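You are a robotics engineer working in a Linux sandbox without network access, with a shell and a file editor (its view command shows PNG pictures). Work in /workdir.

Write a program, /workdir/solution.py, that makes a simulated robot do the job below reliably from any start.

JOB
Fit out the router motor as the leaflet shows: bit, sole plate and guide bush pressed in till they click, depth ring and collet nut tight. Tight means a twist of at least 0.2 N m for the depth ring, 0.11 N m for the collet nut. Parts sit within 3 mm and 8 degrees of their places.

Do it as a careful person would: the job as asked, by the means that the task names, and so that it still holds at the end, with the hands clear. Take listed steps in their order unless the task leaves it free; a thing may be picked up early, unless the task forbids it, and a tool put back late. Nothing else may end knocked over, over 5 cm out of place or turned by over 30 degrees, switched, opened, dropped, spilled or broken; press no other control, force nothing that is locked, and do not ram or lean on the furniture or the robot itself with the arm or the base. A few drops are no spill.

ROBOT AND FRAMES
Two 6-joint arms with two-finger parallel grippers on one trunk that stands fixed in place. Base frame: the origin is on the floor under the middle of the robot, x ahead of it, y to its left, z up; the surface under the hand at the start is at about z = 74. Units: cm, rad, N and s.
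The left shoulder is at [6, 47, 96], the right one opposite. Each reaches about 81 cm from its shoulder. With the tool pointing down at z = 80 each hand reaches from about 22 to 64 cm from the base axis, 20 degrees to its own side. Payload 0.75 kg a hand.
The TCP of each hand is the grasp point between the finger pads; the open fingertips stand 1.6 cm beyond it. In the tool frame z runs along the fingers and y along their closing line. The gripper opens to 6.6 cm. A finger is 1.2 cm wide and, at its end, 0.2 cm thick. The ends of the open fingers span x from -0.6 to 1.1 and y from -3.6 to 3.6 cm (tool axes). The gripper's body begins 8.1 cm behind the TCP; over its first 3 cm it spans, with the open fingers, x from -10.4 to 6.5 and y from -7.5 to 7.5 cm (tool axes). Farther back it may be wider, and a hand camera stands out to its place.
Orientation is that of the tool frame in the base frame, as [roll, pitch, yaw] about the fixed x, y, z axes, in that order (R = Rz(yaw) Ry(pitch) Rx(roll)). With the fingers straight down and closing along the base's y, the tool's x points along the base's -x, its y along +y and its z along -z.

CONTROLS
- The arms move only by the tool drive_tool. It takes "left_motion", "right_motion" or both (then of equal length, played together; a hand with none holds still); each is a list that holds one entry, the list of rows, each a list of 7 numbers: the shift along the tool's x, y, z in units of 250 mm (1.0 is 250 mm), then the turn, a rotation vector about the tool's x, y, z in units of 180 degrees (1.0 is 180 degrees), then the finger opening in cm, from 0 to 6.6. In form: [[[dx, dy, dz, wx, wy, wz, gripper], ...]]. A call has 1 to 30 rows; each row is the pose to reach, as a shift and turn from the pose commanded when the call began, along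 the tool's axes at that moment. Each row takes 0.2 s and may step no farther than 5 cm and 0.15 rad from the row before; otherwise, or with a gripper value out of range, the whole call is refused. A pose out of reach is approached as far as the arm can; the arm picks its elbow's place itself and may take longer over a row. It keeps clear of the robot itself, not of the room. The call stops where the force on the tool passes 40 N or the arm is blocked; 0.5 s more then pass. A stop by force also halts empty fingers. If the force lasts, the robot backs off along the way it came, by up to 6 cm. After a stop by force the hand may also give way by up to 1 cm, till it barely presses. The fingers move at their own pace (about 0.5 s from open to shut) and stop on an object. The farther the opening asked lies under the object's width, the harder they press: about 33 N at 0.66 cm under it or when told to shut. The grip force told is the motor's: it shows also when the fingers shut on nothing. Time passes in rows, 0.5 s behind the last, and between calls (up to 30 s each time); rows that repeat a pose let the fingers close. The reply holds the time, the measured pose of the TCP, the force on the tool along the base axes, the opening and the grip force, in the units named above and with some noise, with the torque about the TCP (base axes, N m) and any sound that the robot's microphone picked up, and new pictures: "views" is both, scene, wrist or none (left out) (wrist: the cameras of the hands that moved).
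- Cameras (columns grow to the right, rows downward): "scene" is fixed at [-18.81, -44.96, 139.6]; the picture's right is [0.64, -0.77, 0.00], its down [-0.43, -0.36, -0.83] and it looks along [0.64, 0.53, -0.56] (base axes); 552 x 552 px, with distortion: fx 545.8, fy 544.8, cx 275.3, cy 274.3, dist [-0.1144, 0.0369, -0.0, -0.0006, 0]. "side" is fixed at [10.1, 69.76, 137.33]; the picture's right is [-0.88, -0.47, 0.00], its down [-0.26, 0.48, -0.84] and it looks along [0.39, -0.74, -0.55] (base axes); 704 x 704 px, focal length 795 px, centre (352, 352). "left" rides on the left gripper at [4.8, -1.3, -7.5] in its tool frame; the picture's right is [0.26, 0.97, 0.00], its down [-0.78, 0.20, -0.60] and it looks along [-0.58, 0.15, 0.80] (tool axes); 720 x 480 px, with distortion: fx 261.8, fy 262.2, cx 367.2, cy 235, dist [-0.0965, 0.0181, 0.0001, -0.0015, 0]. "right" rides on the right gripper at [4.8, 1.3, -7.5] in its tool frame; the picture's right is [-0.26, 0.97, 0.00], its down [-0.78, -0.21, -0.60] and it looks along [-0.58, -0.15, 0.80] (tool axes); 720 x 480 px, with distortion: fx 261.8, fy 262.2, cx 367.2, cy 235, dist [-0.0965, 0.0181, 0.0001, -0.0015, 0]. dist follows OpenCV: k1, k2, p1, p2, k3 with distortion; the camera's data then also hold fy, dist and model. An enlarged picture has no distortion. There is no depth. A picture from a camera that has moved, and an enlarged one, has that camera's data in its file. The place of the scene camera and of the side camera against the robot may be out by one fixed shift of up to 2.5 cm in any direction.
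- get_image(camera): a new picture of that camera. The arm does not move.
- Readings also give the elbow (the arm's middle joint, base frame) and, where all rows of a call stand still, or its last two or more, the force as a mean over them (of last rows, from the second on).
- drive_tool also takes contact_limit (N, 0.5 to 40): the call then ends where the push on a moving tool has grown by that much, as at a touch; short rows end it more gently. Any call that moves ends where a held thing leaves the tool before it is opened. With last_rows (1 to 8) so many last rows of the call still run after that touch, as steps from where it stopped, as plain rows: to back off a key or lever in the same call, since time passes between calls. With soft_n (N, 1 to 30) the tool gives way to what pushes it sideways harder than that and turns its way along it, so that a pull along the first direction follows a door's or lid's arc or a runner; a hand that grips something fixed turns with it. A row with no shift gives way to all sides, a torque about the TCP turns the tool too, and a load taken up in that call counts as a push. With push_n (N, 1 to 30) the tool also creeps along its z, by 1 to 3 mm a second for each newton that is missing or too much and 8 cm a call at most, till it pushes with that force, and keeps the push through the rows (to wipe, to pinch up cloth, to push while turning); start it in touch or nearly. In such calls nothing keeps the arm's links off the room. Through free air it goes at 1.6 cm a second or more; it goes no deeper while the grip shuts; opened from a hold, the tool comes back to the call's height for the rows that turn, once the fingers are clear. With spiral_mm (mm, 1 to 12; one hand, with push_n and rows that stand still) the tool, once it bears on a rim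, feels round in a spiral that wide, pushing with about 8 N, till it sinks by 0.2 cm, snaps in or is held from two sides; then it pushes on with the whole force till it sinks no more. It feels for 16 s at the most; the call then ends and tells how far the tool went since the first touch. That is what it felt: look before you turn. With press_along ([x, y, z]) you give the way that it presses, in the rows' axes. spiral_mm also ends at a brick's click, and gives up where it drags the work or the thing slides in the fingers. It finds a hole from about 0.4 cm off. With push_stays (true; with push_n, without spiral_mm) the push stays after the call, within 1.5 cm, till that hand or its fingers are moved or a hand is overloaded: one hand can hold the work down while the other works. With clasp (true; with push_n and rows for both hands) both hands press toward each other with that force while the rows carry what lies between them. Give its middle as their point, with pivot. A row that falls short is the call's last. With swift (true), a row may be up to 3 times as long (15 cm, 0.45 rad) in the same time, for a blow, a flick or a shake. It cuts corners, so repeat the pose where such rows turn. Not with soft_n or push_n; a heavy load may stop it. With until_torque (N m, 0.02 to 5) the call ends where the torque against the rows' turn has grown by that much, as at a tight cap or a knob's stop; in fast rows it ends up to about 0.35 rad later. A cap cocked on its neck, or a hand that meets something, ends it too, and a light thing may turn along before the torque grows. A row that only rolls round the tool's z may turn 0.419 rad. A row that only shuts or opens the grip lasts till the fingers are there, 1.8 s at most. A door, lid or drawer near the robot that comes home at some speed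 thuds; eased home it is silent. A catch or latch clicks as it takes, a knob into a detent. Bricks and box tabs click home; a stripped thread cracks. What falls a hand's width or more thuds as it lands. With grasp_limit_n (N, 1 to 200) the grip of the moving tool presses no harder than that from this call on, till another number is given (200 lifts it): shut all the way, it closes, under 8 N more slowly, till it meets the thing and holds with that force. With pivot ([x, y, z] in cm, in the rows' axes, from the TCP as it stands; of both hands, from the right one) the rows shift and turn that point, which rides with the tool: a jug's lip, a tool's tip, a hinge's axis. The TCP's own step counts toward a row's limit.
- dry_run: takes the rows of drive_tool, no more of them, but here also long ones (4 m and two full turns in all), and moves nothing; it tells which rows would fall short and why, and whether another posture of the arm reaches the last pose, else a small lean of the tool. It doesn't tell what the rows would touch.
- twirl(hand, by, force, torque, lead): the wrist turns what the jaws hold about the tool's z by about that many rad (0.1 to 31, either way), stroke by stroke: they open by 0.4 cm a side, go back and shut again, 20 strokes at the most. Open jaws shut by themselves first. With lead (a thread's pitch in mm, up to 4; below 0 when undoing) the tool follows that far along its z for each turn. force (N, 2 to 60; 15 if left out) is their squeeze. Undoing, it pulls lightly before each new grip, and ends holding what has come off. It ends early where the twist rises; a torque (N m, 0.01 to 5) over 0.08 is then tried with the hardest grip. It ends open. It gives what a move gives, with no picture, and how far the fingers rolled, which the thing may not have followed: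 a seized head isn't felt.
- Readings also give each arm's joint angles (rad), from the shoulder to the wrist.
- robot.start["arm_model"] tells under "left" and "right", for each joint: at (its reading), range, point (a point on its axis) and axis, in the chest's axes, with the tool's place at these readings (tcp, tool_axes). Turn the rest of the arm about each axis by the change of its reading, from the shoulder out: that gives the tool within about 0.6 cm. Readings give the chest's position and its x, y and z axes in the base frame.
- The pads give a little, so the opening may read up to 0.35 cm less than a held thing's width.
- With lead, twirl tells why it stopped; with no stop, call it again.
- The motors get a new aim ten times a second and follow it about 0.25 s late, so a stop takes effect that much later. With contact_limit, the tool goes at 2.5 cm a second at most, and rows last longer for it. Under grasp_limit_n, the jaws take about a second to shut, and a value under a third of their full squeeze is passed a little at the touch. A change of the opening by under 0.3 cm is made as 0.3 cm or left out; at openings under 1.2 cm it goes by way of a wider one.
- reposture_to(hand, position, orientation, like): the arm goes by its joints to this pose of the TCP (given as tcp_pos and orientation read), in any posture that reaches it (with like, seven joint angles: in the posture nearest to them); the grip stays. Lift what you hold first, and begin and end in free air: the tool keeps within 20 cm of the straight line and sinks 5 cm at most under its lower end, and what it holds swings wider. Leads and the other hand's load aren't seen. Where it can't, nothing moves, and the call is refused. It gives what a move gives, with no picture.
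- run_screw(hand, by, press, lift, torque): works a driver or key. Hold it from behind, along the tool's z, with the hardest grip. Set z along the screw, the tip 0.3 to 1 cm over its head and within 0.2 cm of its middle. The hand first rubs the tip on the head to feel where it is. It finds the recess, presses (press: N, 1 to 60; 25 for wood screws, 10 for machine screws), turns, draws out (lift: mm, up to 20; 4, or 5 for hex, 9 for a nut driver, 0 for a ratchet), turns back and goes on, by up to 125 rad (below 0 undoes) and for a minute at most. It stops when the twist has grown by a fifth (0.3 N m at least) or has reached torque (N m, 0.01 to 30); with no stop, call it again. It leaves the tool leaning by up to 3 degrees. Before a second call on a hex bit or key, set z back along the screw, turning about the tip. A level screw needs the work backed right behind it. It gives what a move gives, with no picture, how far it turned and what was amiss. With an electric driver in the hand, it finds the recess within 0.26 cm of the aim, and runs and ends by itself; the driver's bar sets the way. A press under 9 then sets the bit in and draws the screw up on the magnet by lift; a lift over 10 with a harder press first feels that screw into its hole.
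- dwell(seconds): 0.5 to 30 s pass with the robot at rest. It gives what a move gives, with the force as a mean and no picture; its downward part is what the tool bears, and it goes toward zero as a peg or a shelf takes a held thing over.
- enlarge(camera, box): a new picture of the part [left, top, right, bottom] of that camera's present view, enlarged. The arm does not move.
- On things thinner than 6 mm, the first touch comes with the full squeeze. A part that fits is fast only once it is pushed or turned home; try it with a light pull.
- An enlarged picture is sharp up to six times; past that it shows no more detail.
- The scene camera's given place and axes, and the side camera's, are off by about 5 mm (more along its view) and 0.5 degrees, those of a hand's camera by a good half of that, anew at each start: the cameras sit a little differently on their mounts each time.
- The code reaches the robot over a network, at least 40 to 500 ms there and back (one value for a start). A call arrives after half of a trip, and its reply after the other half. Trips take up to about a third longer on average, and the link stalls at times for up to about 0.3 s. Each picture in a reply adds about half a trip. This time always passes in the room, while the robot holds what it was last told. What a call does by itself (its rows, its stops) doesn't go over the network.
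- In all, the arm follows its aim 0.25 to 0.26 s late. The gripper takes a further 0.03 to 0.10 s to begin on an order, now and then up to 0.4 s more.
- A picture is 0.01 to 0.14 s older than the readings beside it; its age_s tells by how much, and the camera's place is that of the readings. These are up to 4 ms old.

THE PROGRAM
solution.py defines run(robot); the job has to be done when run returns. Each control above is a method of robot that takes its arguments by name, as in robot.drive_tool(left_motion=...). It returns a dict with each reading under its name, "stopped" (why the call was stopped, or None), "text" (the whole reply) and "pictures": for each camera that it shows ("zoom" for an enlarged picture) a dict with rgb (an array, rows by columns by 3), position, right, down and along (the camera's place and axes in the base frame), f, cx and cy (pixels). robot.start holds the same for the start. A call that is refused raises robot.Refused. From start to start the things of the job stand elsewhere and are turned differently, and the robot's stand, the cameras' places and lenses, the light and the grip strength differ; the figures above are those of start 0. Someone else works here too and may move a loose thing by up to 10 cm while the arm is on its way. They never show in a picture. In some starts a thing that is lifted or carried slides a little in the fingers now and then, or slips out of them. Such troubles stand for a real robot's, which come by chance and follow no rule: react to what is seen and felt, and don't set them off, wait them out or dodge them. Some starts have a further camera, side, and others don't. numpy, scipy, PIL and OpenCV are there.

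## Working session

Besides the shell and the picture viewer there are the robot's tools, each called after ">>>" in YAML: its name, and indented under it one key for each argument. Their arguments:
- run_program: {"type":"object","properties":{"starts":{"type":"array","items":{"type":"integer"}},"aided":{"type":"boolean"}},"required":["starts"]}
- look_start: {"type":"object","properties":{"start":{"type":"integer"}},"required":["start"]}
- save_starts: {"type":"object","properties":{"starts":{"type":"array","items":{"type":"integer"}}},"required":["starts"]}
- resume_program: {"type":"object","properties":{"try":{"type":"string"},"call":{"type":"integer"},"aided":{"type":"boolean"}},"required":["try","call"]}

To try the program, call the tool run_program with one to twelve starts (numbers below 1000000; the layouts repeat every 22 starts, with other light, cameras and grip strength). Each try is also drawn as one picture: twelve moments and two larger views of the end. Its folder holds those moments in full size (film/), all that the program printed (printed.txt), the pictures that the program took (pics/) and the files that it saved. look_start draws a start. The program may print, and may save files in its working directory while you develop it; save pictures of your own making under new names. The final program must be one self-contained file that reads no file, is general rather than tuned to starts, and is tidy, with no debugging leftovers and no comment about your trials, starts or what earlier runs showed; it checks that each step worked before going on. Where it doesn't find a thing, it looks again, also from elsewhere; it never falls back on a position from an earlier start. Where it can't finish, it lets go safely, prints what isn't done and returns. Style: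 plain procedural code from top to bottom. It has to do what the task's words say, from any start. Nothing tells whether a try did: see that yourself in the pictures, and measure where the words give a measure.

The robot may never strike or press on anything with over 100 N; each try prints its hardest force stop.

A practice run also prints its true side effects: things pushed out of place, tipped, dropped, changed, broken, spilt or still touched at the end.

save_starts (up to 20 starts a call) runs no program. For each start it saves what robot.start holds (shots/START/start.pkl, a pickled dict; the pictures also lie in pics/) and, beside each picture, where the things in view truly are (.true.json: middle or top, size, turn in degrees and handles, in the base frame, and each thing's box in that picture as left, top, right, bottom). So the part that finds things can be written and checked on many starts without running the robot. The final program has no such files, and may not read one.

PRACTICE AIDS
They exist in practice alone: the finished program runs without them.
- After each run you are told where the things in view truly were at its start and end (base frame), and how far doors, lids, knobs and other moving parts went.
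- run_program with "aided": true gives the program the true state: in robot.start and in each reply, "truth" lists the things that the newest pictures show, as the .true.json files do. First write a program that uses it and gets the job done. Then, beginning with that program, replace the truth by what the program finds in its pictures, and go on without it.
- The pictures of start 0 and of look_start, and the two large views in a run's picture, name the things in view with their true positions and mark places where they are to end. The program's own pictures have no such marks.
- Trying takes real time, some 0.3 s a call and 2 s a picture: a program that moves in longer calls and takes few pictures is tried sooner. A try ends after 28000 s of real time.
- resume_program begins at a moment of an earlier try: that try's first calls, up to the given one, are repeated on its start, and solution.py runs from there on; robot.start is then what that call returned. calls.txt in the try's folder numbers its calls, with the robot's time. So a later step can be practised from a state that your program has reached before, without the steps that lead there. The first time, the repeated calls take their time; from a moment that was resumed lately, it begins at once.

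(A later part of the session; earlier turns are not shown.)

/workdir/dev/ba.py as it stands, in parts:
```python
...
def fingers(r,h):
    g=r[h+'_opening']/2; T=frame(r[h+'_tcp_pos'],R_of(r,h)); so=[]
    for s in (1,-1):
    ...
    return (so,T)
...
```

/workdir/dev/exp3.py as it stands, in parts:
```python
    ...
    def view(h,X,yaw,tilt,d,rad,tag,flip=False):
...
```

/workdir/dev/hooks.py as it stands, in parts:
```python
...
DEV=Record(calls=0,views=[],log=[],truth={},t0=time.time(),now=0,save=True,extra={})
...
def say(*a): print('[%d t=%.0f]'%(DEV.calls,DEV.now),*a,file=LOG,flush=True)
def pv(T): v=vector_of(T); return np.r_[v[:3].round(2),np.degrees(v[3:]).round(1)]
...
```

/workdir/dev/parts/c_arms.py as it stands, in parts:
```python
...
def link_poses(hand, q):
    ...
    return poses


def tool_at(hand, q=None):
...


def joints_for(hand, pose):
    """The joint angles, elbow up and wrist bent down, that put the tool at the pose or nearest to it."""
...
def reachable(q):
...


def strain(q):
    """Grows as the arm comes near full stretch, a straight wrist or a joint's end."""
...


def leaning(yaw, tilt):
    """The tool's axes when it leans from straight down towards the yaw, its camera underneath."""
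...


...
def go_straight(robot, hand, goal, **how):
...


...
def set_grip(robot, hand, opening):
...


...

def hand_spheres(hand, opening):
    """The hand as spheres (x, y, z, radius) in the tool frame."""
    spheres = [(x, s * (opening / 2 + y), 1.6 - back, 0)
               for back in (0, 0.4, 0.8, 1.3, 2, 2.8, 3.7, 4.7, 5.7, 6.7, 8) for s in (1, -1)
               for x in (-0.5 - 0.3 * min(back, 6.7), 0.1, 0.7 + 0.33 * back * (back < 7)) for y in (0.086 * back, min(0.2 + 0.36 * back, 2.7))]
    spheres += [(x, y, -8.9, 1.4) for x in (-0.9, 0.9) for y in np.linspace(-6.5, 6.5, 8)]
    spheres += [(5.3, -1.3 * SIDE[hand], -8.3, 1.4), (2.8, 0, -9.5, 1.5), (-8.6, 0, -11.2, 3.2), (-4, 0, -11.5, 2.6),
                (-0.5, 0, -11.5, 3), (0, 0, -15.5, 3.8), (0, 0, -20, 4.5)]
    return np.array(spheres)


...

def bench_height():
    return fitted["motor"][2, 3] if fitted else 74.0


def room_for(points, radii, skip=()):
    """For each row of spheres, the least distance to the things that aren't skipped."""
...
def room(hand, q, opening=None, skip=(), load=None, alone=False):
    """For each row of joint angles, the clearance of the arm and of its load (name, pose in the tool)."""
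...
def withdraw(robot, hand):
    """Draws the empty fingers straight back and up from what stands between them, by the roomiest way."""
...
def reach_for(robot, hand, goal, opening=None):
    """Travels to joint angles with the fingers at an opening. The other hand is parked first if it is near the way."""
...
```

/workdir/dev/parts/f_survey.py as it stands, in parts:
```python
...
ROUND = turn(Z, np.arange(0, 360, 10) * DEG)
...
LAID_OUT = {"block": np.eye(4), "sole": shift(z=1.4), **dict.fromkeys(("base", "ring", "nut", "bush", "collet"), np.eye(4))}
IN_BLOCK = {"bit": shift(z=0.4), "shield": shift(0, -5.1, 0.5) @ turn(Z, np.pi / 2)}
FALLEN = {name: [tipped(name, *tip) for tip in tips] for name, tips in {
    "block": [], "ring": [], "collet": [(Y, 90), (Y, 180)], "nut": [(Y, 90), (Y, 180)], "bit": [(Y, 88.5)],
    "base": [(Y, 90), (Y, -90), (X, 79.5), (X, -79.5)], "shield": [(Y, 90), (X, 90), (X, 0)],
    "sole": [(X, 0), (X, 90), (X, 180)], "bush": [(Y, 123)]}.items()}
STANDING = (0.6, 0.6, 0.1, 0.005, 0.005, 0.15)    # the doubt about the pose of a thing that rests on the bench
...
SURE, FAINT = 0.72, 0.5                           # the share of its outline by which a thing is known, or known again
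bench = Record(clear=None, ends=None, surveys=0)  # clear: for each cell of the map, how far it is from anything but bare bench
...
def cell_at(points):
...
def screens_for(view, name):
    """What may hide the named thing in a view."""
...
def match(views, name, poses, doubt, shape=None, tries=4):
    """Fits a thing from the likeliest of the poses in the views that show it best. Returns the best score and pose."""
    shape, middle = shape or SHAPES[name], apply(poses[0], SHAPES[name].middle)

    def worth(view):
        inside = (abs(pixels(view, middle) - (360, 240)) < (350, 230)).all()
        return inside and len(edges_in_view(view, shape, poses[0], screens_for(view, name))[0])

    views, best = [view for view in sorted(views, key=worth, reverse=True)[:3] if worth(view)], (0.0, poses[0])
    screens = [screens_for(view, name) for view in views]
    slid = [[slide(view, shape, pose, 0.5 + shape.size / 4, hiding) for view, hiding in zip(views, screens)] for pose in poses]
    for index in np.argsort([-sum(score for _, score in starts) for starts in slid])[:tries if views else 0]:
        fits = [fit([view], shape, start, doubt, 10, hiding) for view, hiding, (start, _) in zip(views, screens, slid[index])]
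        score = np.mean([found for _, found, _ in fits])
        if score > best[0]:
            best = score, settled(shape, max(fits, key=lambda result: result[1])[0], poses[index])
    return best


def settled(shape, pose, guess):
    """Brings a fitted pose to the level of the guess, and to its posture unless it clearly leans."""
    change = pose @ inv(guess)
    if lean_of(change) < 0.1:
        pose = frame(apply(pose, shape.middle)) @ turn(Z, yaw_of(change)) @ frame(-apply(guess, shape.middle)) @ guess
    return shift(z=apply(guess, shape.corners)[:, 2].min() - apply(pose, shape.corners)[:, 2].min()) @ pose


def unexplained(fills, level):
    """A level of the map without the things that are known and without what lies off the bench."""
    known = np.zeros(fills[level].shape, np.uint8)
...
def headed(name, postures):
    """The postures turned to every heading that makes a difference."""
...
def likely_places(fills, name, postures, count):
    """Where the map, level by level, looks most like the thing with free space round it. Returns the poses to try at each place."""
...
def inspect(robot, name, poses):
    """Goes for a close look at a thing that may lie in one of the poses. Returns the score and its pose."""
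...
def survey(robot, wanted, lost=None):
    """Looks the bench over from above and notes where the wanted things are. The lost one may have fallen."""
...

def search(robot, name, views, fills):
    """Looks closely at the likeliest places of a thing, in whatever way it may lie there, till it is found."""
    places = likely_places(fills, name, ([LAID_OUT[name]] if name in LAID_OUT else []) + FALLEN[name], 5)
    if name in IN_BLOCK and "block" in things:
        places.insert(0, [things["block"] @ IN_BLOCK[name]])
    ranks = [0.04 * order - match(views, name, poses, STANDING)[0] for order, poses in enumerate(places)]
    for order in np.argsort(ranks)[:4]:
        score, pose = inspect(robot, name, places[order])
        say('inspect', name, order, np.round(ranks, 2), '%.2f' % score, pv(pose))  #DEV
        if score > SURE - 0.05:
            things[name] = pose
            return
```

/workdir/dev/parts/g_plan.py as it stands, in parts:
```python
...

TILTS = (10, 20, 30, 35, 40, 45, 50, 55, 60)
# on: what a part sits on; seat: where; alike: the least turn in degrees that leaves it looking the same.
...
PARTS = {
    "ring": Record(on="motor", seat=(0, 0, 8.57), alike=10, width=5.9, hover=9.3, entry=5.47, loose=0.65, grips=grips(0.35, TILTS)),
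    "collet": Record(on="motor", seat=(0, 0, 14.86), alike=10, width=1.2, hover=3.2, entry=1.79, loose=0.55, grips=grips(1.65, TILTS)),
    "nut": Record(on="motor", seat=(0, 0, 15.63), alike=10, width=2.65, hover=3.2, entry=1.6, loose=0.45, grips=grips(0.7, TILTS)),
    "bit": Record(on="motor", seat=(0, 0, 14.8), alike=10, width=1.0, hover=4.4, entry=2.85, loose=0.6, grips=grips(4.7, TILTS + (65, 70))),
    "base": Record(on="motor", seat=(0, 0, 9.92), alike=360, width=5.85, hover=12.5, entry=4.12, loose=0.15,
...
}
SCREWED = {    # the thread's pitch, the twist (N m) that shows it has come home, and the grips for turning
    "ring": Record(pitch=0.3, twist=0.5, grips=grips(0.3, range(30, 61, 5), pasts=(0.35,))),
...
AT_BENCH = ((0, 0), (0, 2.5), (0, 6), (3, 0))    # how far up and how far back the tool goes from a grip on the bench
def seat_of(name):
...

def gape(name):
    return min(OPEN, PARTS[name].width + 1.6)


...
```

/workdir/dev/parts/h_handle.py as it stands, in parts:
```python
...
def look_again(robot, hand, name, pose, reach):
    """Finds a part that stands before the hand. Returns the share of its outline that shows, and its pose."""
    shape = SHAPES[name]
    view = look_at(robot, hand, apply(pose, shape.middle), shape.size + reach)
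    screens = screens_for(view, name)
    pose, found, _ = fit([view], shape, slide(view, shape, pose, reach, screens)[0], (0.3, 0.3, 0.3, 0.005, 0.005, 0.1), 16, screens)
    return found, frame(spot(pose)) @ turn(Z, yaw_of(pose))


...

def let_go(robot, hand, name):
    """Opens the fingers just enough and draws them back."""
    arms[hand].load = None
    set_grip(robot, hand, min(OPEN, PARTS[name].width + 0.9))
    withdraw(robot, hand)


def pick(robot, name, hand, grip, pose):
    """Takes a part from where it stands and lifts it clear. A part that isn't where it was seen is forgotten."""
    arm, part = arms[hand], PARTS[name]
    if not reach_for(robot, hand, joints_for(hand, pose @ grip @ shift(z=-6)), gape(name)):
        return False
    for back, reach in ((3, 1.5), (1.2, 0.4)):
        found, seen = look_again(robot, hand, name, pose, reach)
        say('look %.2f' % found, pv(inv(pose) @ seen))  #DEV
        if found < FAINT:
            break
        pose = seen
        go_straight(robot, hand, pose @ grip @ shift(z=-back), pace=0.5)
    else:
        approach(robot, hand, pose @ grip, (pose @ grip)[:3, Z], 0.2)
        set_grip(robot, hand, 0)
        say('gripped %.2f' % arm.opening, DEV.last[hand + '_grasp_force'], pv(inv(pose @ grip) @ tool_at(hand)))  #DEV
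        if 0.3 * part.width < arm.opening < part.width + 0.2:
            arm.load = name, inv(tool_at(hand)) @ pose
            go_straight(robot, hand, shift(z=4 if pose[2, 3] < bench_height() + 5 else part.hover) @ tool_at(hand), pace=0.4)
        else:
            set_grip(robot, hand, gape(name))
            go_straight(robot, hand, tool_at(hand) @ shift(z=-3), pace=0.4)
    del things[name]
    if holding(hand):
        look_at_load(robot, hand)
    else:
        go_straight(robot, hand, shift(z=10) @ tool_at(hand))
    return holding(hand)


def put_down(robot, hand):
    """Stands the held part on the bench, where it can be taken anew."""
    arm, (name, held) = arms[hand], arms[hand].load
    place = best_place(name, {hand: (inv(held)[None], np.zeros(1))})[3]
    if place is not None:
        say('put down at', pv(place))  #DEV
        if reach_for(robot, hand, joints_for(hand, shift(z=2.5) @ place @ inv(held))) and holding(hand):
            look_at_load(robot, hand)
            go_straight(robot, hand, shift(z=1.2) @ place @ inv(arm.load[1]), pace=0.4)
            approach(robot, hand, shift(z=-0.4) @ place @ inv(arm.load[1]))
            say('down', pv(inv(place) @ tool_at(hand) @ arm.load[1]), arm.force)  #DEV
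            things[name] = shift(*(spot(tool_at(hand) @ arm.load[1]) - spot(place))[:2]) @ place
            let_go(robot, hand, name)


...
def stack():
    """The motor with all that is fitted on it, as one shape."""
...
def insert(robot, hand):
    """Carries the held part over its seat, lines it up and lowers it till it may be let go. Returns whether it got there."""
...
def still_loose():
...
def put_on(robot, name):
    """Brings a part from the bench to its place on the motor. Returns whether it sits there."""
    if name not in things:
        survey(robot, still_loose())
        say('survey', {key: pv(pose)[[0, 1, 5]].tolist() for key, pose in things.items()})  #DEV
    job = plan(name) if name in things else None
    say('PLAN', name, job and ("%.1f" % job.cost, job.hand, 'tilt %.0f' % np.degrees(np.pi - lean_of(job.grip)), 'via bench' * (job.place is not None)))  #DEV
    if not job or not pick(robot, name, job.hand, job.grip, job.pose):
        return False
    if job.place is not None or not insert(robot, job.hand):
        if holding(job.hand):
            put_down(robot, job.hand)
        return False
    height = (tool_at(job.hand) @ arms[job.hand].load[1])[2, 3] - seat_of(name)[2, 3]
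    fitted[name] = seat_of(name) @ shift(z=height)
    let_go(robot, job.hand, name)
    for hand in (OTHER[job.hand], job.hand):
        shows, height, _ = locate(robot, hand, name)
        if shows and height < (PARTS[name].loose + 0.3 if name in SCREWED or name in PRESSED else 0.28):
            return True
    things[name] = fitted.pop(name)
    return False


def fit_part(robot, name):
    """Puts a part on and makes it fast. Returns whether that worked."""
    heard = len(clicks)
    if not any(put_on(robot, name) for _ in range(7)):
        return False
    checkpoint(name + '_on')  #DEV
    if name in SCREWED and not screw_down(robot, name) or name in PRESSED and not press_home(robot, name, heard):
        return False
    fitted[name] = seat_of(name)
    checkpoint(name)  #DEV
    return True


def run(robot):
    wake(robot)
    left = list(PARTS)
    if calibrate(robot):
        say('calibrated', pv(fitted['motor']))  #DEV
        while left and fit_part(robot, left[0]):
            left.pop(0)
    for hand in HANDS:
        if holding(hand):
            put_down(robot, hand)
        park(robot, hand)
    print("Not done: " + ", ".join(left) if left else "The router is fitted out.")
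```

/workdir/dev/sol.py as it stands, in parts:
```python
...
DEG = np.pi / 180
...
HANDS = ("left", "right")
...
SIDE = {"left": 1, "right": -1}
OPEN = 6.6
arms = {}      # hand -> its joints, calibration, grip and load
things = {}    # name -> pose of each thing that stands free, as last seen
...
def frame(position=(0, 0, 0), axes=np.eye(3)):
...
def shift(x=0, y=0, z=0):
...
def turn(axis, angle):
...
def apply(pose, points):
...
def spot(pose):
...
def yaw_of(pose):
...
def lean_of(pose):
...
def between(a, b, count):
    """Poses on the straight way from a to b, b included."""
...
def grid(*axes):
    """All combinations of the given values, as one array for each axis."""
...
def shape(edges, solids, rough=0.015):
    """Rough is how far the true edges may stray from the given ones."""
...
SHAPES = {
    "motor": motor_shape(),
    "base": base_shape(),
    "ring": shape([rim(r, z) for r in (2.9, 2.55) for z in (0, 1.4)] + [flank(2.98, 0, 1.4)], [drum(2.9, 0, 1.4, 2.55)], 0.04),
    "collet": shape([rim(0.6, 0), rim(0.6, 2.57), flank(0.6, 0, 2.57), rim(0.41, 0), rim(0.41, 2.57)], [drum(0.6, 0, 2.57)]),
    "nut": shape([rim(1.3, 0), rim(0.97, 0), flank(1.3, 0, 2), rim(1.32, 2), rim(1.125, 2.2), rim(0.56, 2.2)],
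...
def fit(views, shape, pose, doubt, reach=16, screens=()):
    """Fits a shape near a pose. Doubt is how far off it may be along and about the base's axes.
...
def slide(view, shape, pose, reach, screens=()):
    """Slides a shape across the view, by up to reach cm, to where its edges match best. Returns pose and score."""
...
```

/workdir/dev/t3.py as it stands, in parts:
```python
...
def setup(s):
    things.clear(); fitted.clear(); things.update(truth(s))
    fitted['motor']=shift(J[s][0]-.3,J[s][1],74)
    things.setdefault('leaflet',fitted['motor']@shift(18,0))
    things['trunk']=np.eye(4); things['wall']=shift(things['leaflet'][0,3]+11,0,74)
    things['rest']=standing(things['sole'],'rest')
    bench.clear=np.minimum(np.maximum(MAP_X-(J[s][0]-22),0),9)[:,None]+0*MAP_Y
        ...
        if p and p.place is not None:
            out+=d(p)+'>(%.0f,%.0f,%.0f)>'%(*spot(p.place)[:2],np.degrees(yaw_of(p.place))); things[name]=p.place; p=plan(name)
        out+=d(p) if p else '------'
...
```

View /workdir/tmp/a.png

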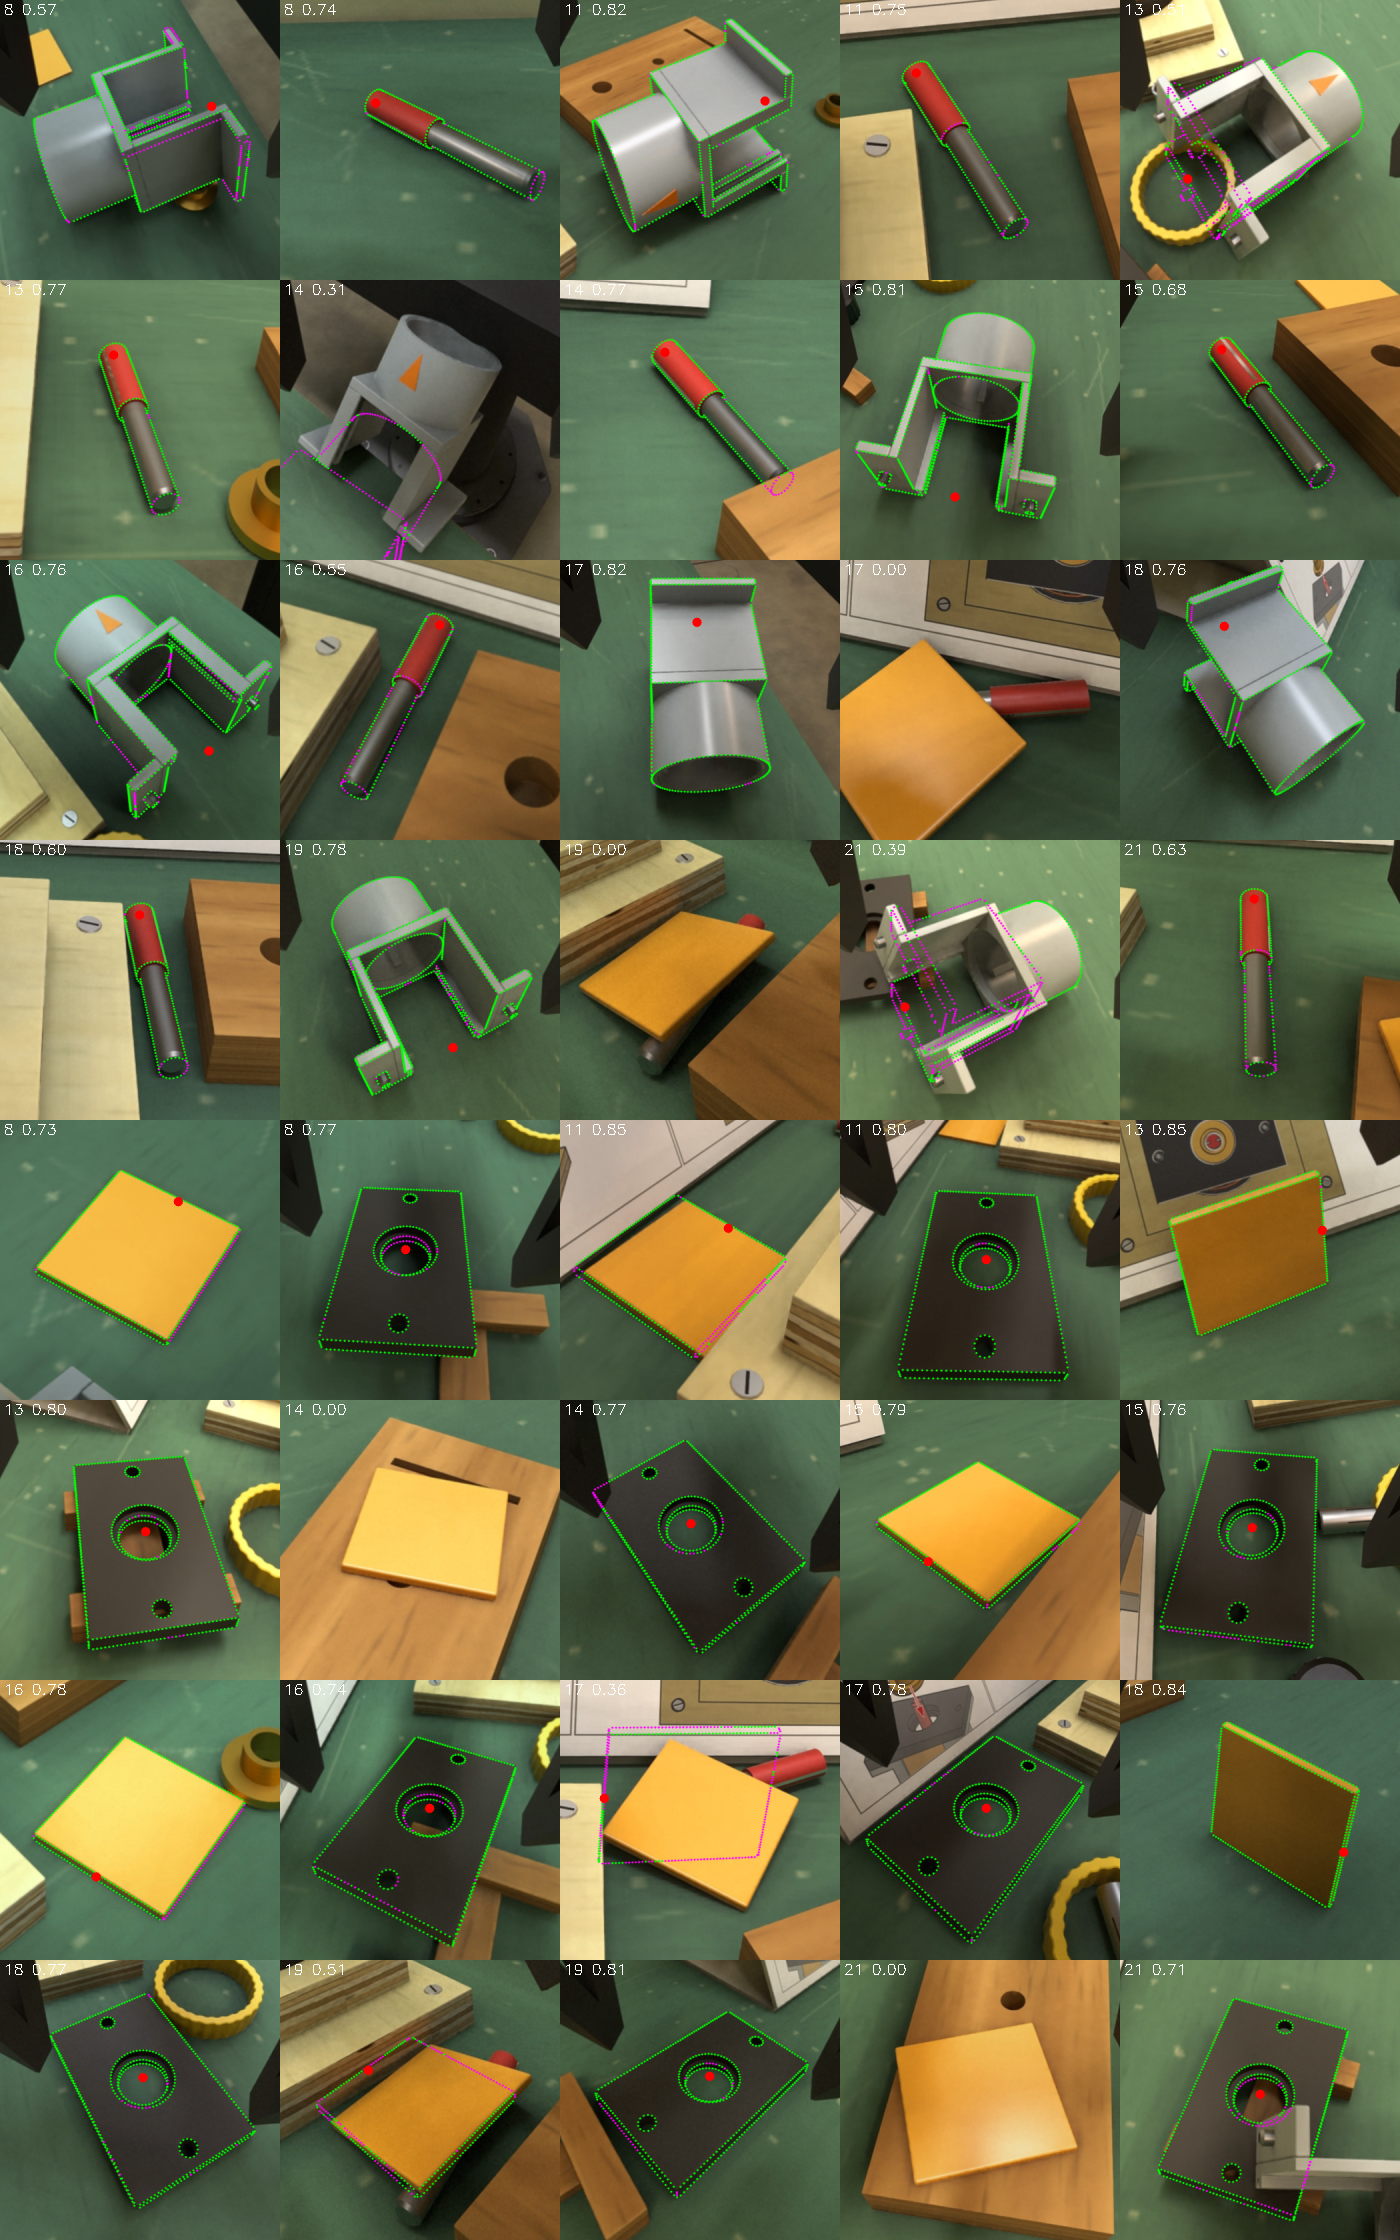

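```bash
cd /workdir/dev && cat > ed.py <<'E'
def sub(f,a,b):
    s=open('/workdir/dev/parts/'+f).read(); assert s.count(a)==1,(f,a,s.count(a)); open('/workdir/dev/parts/'+f,'w').write(s.replace(a,b))
def cut(f,a,b,new):
    s=open('/workdir/dev/parts/'+f).read(); i=s.index(a); j=s.index(b,i) if b else len(s); open('/workdir/dev/parts/'+f,'w').write(s[:i]+new+s[j:])
E
python - <<'E'
from ed import *
cut('f_survey.py','    screens = [screens_for(view, name) for view in views]','def settled','''    screens = [screens_for(view, name) for view in views]
    slid = [[slide_level(view, shape, pose, hiding) for view, hiding in zip(views, screens)] for pose in poses]
    for index in np.argsort([-sum(score for _, score in starts) for starts in slid])[:tries if views else 0]:
        fits = [fit([view], shape, start, doubt, 10, hiding) for view, hiding, (start, _) in zip(views, screens, slid[index])]
        pose = max(fits, key=lambda result: result[1])[0]
        resting = settled(shape, pose, poses[index])
        score = np.mean([found for _, found, _ in fits]) - 0.1 * max(abs(apply(pose, shape.middle) - apply(resting, shape.middle))[2] - 0.4, 0)
        if score > best[0]:
            best = score, resting
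    return best


def slide_level(view, shape, pose, screens):
    """Like slide, for a thing that keeps its height."""
    slid, score = slide(view, shape, pose, 0.5 + shape.size / 2.5, screens)
    ray = apply(slid, shape.middle) - spot(view.pose)
    return frame(ray * (pose[2, 3] - slid[2, 3]) / ray[2]) @ slid, score


''')
cut('f_survey.py','def search(',None,'''def search(robot, name, views, fills):
    """Looks closely at the likeliest places of a thing, in whatever way it may lie there, till it is found."""
    places = likely_places(fills, name, ([LAID_OUT[name]] if name in LAID_OUT else []) + FALLEN[name], 5)
    if name in IN_BLOCK and "block" in things:
        places.insert(0, [things["block"] @ IN_BLOCK[name]])
        places += [things["block"] @ shift(0, y, 1.8) @ headed(name, FALLEN[name][:1]) for y in (0, -3, 3, -6, 6)]
    ranks, best = [0.02 * order - match(views, name, poses, STANDING)[0] for order, poses in enumerate(places)], FAINT + 0.05
    for order in np.argsort(ranks)[:4]:
        score, pose = inspect(robot, name, places[order])
        say('inspect', name, order, np.round(ranks, 2), '%.2f' % score, pv(pose))  #DEV
        if score > best:
            best, things[name] = score, pose
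        if score > SURE - 0.08:
            break
''')
cut('c_arms.py','def hand_spheres','def bench_height','''def hand_spheres(hand):
    """The shut hand as spheres in the tool frame: x, y, z, radius, and the way along y that each goes on opening."""
    spheres = [(x, s * y, 1.6 - back, 0, s) for back in (0, 0.4, 0.8, 1.3, 2, 2.8, 3.7, 4.7, 5.7, 6.7, 8) for s in (1, -1)
               for x in (-0.5 - 0.3 * min(back, 6.7), 0.1, 0.7 + 0.33 * back * (back < 7)) for y in (0.086 * back, min(0.2 + 0.36 * back, 2.7))]
    spheres += [(x, y, -8.9, 1.4, 0) for x in (-0.9, 0.9) for y in np.linspace(-6.5, 6.5, 8)]
    spheres += [(5.3, -1.3 * SIDE[hand], -8.3, 1.4, 0), (2.8, 0, -9.5, 1.5, 0), (-8.6, 0, -11.2, 3.2, 0), (-4, 0, -11.5, 2.6, 0),
                (-0.5, 0, -11.5, 3, 0), (0, 0, -15.5, 3.8, 0), (0, 0, -20, 4.5, 0)]
    return np.array(spheres)


def arm_spheres(hand, q, opening):
    """Centres for each row of joint angles, and radii, of spheres that cover the arm."""
    poses, spheres = link_poses(hand, q), hand_spheres(hand)
    centres = spheres[:, :3] + np.multiply.outer(opening, spheres[:, 4:] * (0, 0.5, 0))
    forearm = [spot(poses[2]) + k * (spot(poses[4]) - spot(poses[2])) for k in np.linspace(0, 0.85, 7)]
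    return np.concatenate([apply(poses[-1], centres), np.stack(forearm, -2)], -2), np.r_[spheres[:, 3], [4.2] * 7]


''')
sub('g_plan.py','''TILTS = (''','''def pinches(heights, past, heading=0, tilts=range(0, 360, 15)):
    """Tool poses from all round a part's axis, with the fingertips' farther corner so far past it."""
    height, tilt = grid(heights, np.array(tilts) * DEG)
    across = np.sign(np.sin(tilt).round(6)) * (past - 0.6 * abs(np.cos(tilt)))
    return turn(Z, heading * DEG) @ shift(across, 0, height) @ leaning(0, tilt) @ shift(-0.1, 0, -1.6)


TILTS = (''')
sub('g_plan.py','''SCREWED = {''','''RESCUE = {    # further grips, for a part that has fallen over
    "ring": PARTS["ring"].grips, "collet": pinches((1.3, 2.1), 0.42), "nut": pinches((1.1,), 0.85), "bit": pinches((5,), 0.35),
    "base": PARTS["base"].grips @ turn(Z, np.pi), "shield": np.vstack([pinches((4.1,), 0.12), pinches((3.7,), 0, 90)]),
    "sole": pinches((0.12, 0.65), 0.6, 90), "bush": pinches((1.0,), 0.5, 0, range(-75, 76, 15))}
SCREWED = {''')
cut('g_plan.py','def gape(name)',None,'''def upright(pose):
    return lean_of(pose) < 0.5


def grips_for(name, pose):
    return PARTS[name].grips if upright(pose) else np.vstack([PARTS[name].grips, RESCUE[name]])


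def width_of(name, holds):
    """How wide the part is between the fingers. Only the shield is taken across either of two sides."""
    return np.where((name == "shield") & (abs(holds[..., Y, Y]) > 0.7), 4.6, PARTS[name].width)


def gape(width):
    return np.minimum(OPEN, width + 1.6)


def effort(hand, tools, ways, openings, name, worth=True):
    """What it costs to work on the named part from each tool pose: strain and nearness. Infinite if it can't be done."""
    costs, good = np.full(tools.shape[:-2], np.inf), worth & (tools[..., 2, Z] < -0.2)
    q = joints_for(hand, np.stack([shift(z=up) @ tools[good] @ shift(z=-back) for up, back in ways], 1))
    good[good] = within = reachable(q).all(1)
    if good.any():
        openings = np.repeat(np.broadcast_to(openings, good.shape)[good], len(ways))
        gaps = room(hand, q[within].reshape(-1, 6), openings, (name,), alone=True).reshape(-1, len(ways)).min(1)
        costs[good] = strain(q[within]).mean(1) + np.where(gaps > 0.1, 2 * np.maximum(1.2 - gaps, 0) ** 2, np.inf)
    return costs


def best_turns(hand, name, poses, holds, ways, openings):
    """For each pose of a part and each way to hold it: the least effort, and the pose turned about its axis to suit that."""
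    turns = ROUND[::PARTS[name].alike // 10]
    tools = poses[..., None, None, :, :] @ turns[:, None] @ holds
    slopes = abs(tools[..., 2, Y])
    costs = effort(hand, tools, ways, openings, name, slopes < slopes.min(-2, keepdims=True) + 0.08)
    return costs.min(-2), poses[..., None, :, :] @ turns[costs.argmin(-2)]


def picking(hand, name, poses, holds):
    return best_turns(hand, name, poses, holds, AT_BENCH, gape(width_of(name, holds)))


def fitting(hand, name, holds):
    part = PARTS[name]
    costs, seats = best_turns(hand, name, seat_of(name), holds, ((part.loose, 0), (part.hover, 0), (part.loose, 3)), width_of(name, holds) + 0.3)
    off_centre = norm((holds @ shift(0.75, 0, 1.6))[:, :2, 3], axis=1)
    steep = np.maximum(-holds[:, 2, 2] - np.cos(35 * DEG), 0)
    return costs + 0.5 * np.maximum(off_centre - 0.6, 0) + 4 * steep, seats


def free_places(name, posture):
    """Places on the bench with room for the part and the hand, the handiest first."""
    places = shift(*grid(np.arange(30, 60, 2.0), np.arange(-36, 40, 2.0)), bench_height())
    gaps = np.minimum(bench.clear[cell_at(spot(places))], room_for(spot(places)[:, None] + (0, 0, 0.5), 0.0, (name,)))
    gaps -= norm(apply(posture, SHAPES[name].corners)[:, :2], axis=1).max()
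    costs = np.where(gaps > 1, np.hypot(places[:, 0, 3] - 42, abs(places[:, 1, 3]) - 18) - 3 * np.minimum(gaps, 4), np.inf)
    chosen = []
    while len(chosen) < 10 and np.isfinite(costs.min()):
        chosen.append(places[costs.argmin()])
        costs[norm(spot(places) - spot(chosen[-1]), axis=1) < 7] = np.inf
    return chosen


def best_place(name, holds):
    """Where to set a part down so that it can be taken anew: upright if that can be done, else on its side.

    Holds gives, for each hand, the ways to hold it and their costs. Returns cost, hand, index of the hold and pose.
    """
    best, least = (np.inf, None, None, None), min(costs.min() for _, costs in holds.values())
    for posture in [np.eye(4)] * (name != "bit") + [posture for posture in FALLEN[name] if abs(posture[2, 2]) < 0.5]:
        grips = grips_for(name, posture)
        fits = {hand: fitting(hand, name, grips)[0] for hand in HANDS}
        for count, place in enumerate(free_places(name, posture) if np.isfinite(least) and best[0] > least + 12 else ()):
            poses, later = place @ headed(name, [posture]), fits
            if not upright(posture) and name not in IN_BLOCK:
                later = {hand: np.minimum(fits[hand], 4 + picking(hand, name, place @ headed(name, [np.eye(4)]), grips)[0].min(0)) for hand in HANDS}
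            onward = np.min([picking(hand, name, poses, grips)[0] + later[hand] for hand in HANDS], (0, 2))
            for hand, (ways, costs) in holds.items():
                efforts, turned = picking(hand, name, poses, ways)
                totals = costs + efforts + np.minimum(onward, 50)[:, None]
                index = np.unravel_index(totals.argmin(), totals.shape)
                if totals[index] < best[0]:
                    best = totals[index], hand, index[1], turned[index]
            if best[0] < least + min(costs.min() for costs in later.values()) + 0.7 + 0.3 * count:
                break
    return best


def plan(name):
    """Chooses hand and grip for a part. Where no grip serves both bench and motor, also a place to set it down in between."""
    grips = grips_for(name, things[name])
    picks = {hand: picking(hand, name, things[name], grips) for hand in HANDS}
    totals = {hand: picks[hand][0] + fitting(hand, name, grips)[0] for hand in HANDS}
    hand = min(HANDS, key=lambda hand: totals[hand].min())
    cost, hold, place = totals[hand].min(), totals[hand].argmin(), None
    bother = 8 if name in IN_BLOCK else 2
    if cost > bother + 2:
        detour = best_place(name, {hand: (grips, picks[hand][0] + bother) for hand in HANDS})
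        if detour[0] < cost:
            cost, hand, hold, place = detour
    return Record(cost=cost, hand=hand, grip=grips[hold], pose=picks[hand][1][hold], place=place) if np.isfinite(cost) else None
''')
s=open('parts/h_handle.py').read()
s=s.replace('''    pose, found, _ = fit([view], shape, slide(view, shape, pose, reach, screens)[0], (0.3, 0.3, 0.3, 0.005, 0.005, 0.1), 16, screens)
    return found, frame(spot(pose)) @ turn(Z, yaw_of(pose))''','''    lean = 0.05 if name in IN_BLOCK and upright(pose) else 0.003
    pose, found, _ = fit([view], shape, slide(view, shape, pose, reach, screens)[0], (0.3, 0.3, 0.3, lean, lean, 0.1), 16, screens)
    return found, pose''')
s=s.replace('''def let_go(robot, hand, name):''','def let_go(robot, hand):').replace("min(OPEN, PARTS[name].width + 0.9))","min(OPEN, arms[hand].opening + 1))").replace("let_go(robot, hand, name)","let_go(robot, hand)").replace("let_go(robot, job.hand, name)","let_go(robot, job.hand)")
s=s.replace('''    arm, part = arms[hand], PARTS[name]
    if not reach_for(robot, hand, joints_for(hand, pose @ grip @ shift(z=-6)), gape(name)):''','''    arm, width = arms[hand], width_of(name, grip)
    if not reach_for(robot, hand, joints_for(hand, pose @ grip @ shift(z=-6)), gape(width)):''')
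s=s.replace("if 0.3 * part.width < arm.opening < part.width + 0.2:","if 0.3 * width < arm.opening < width + 0.2:").replace("bench_height() + 5 else part.hover)","bench_height() + 9 else PARTS[name].hover)")
s=s.replace('''            set_grip(robot, hand, gape(name))
            go_straight(robot, hand, tool_at(hand) @ shift(z=-3), pace=0.4)
''','''            set_grip(robot, hand, gape(width))
            withdraw(robot, hand)
''')
s=s.replace("gape(name)","gape(PARTS[name].width)")
s=s.replace("survey(robot, still_loose())","survey(robot, still_loose(), name)")
s=s.replace('''    if not job or not pick(''','''    if not job:
        things.pop(name, None)
    if not job or not pick(''')
s=s.replace("for _ in range(7)):","for _ in range(10)):")
s=s.replace('''        while left and fit_part''','''        survey(robot, still_loose())
        say('survey', {key: pv(pose)[[0, 1, 5]].tolist() for key, pose in things.items()})  #DEV
        while left and fit_part''')
s=s.replace('"""Stands the held part on the bench','"""Sets the held part on the bench')
open('parts/h_handle.py','w').write(s)
E
python build.py; grep -n "standing(\|FOOT" parts/*.py; sed -i "s/things\['rest'\]=standing(things\['sole'\],'rest')/things['rest']=things['sole']@shift(z=-1.4)/; s/things\[name\]=p.place; p=plan(name)/things[name]=p.place; p=plan(name)/" t3.py; python t3.py 0 1 5 7 12 13 15 19
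```

```text
 0  ring:l50/0.6 collet:r35/1.2 nut:l50/0.7 bit:r35/0.0 base:l45/1.3 shield:r35/0.1 sole:l40/2.3 bush:r35/1.2 1s
 1  ring:r45/0.6 collet:l45/1.1 nut:r50/0.7 bit:r50/0.0 base:l35/0.8 shield:r50/0.2 sole:l45/2.2 bush:r50/0.9 2s
 5  ring:l35/0.7 collet:l20/1.9 nut:r45/0.7 bit:r50/0.0 base:l50/0.8 shield:r50/0.4 sole:l40/2.2 bush:l35/1.0 1s
 7  ring:l40/0.6 collet:r55/1.3 nut:l55/0.7 bit:r65/0.1 base:l35/2.8>(42,20,-40)>l50/0.8 shield:r65/0.6 sole:l45/2.2 bush:l45/0.9 2s
12  ring:l50/0.6 collet:r55/1.3 nut:l50/0.6 bit:r60/0.1 base:l35/3.0>(46,18,20)>l60/1.0 shield:r65/2.4 sole:l10/6.7>(46,18,130)>l55/2.8 bush:r55/1.1 3s
13  ring:l40/0.6 collet:------ nut:r50/0.6 bit:r50/0.0 base:l50/1.0 shield:r50/0.8 sole:l45/2.8 bush:r50/1.3 1s
15  ring:l35/0.7 collet:l40/1.2 nut:l40/0.7 bit:r45/0.0 base:l35/1.7 shield:r45/0.5 sole:l35/2.2 bush:l35/1.0 2s
19  ring:l50/0.6 collet:r35/1.3 nut:l40/0.7 bit:r35/0.0 base:l50/0.9 shield:r20/0.7 sole:l50/2.2 bush:l45/0.9 1s
```

```bash
cd /workdir/dev; ls; wc -l parts/*; cat build.py
```

```text
ba.py
base.py
brief.py
build.py
cam.py
ds0.py
ed.py
exp1.py
exp2.py
exp3.py
fit.py
full.py
hooks.py
kin.py
models.py
off.py
parts
parts_036
plot.py
sol.py
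t.py
t10.py
t11.py
t2.py
t3.py
t4.py
t5.py
t6.py
t7.py
t8.py
t9.py
two.sh
x1.py
x10.py
x11.py
x12.py
x13.py
x14.py
x15.py
x16.py
x17.py
x18.py
x2.py
x3.py
x4.py
x5.py
x6.py
x7.py
x8.py
x9.py
   93 parts/a_geometry.py
  150 parts/b_shapes.py
  318 parts/c_arms.py
  155 parts/d_vision.py
   85 parts/e_calibrate.py
  242 parts/f_survey.py
  156 parts/g_plan.py
  345 parts/h_handle.py
 1544 total
#!/usr/bin/env python
# build.py [experiment.py] [state.pkl]: joins the parts (plus dev hooks and an experiment) into solution.py
import sys,glob,base64,zlib
src=''.join(open(f).read() for f in sorted(glob.glob('/workdir/dev/parts/*.py')))
open('/workdir/dev/sol.py','w').write(src)
if len(sys.argv)>1 and sys.argv[1]!='final':
    st=base64.b64encode(zlib.compress(open(sys.argv[2],'rb').read())).decode() if len(sys.argv)>2 else ''
    src+='\n\nSTATE=%r\n'%st+open('/workdir/dev/hooks.py').read()+'\n'+open(sys.argv[1]).read()
if sys.argv[1:]==['final']: src=''.join(l for l in src.splitlines(True) if not l.rstrip().endswith('#DEV'))
if len(sys.argv)>1: open('/workdir/solution.py','w').write(src)
```

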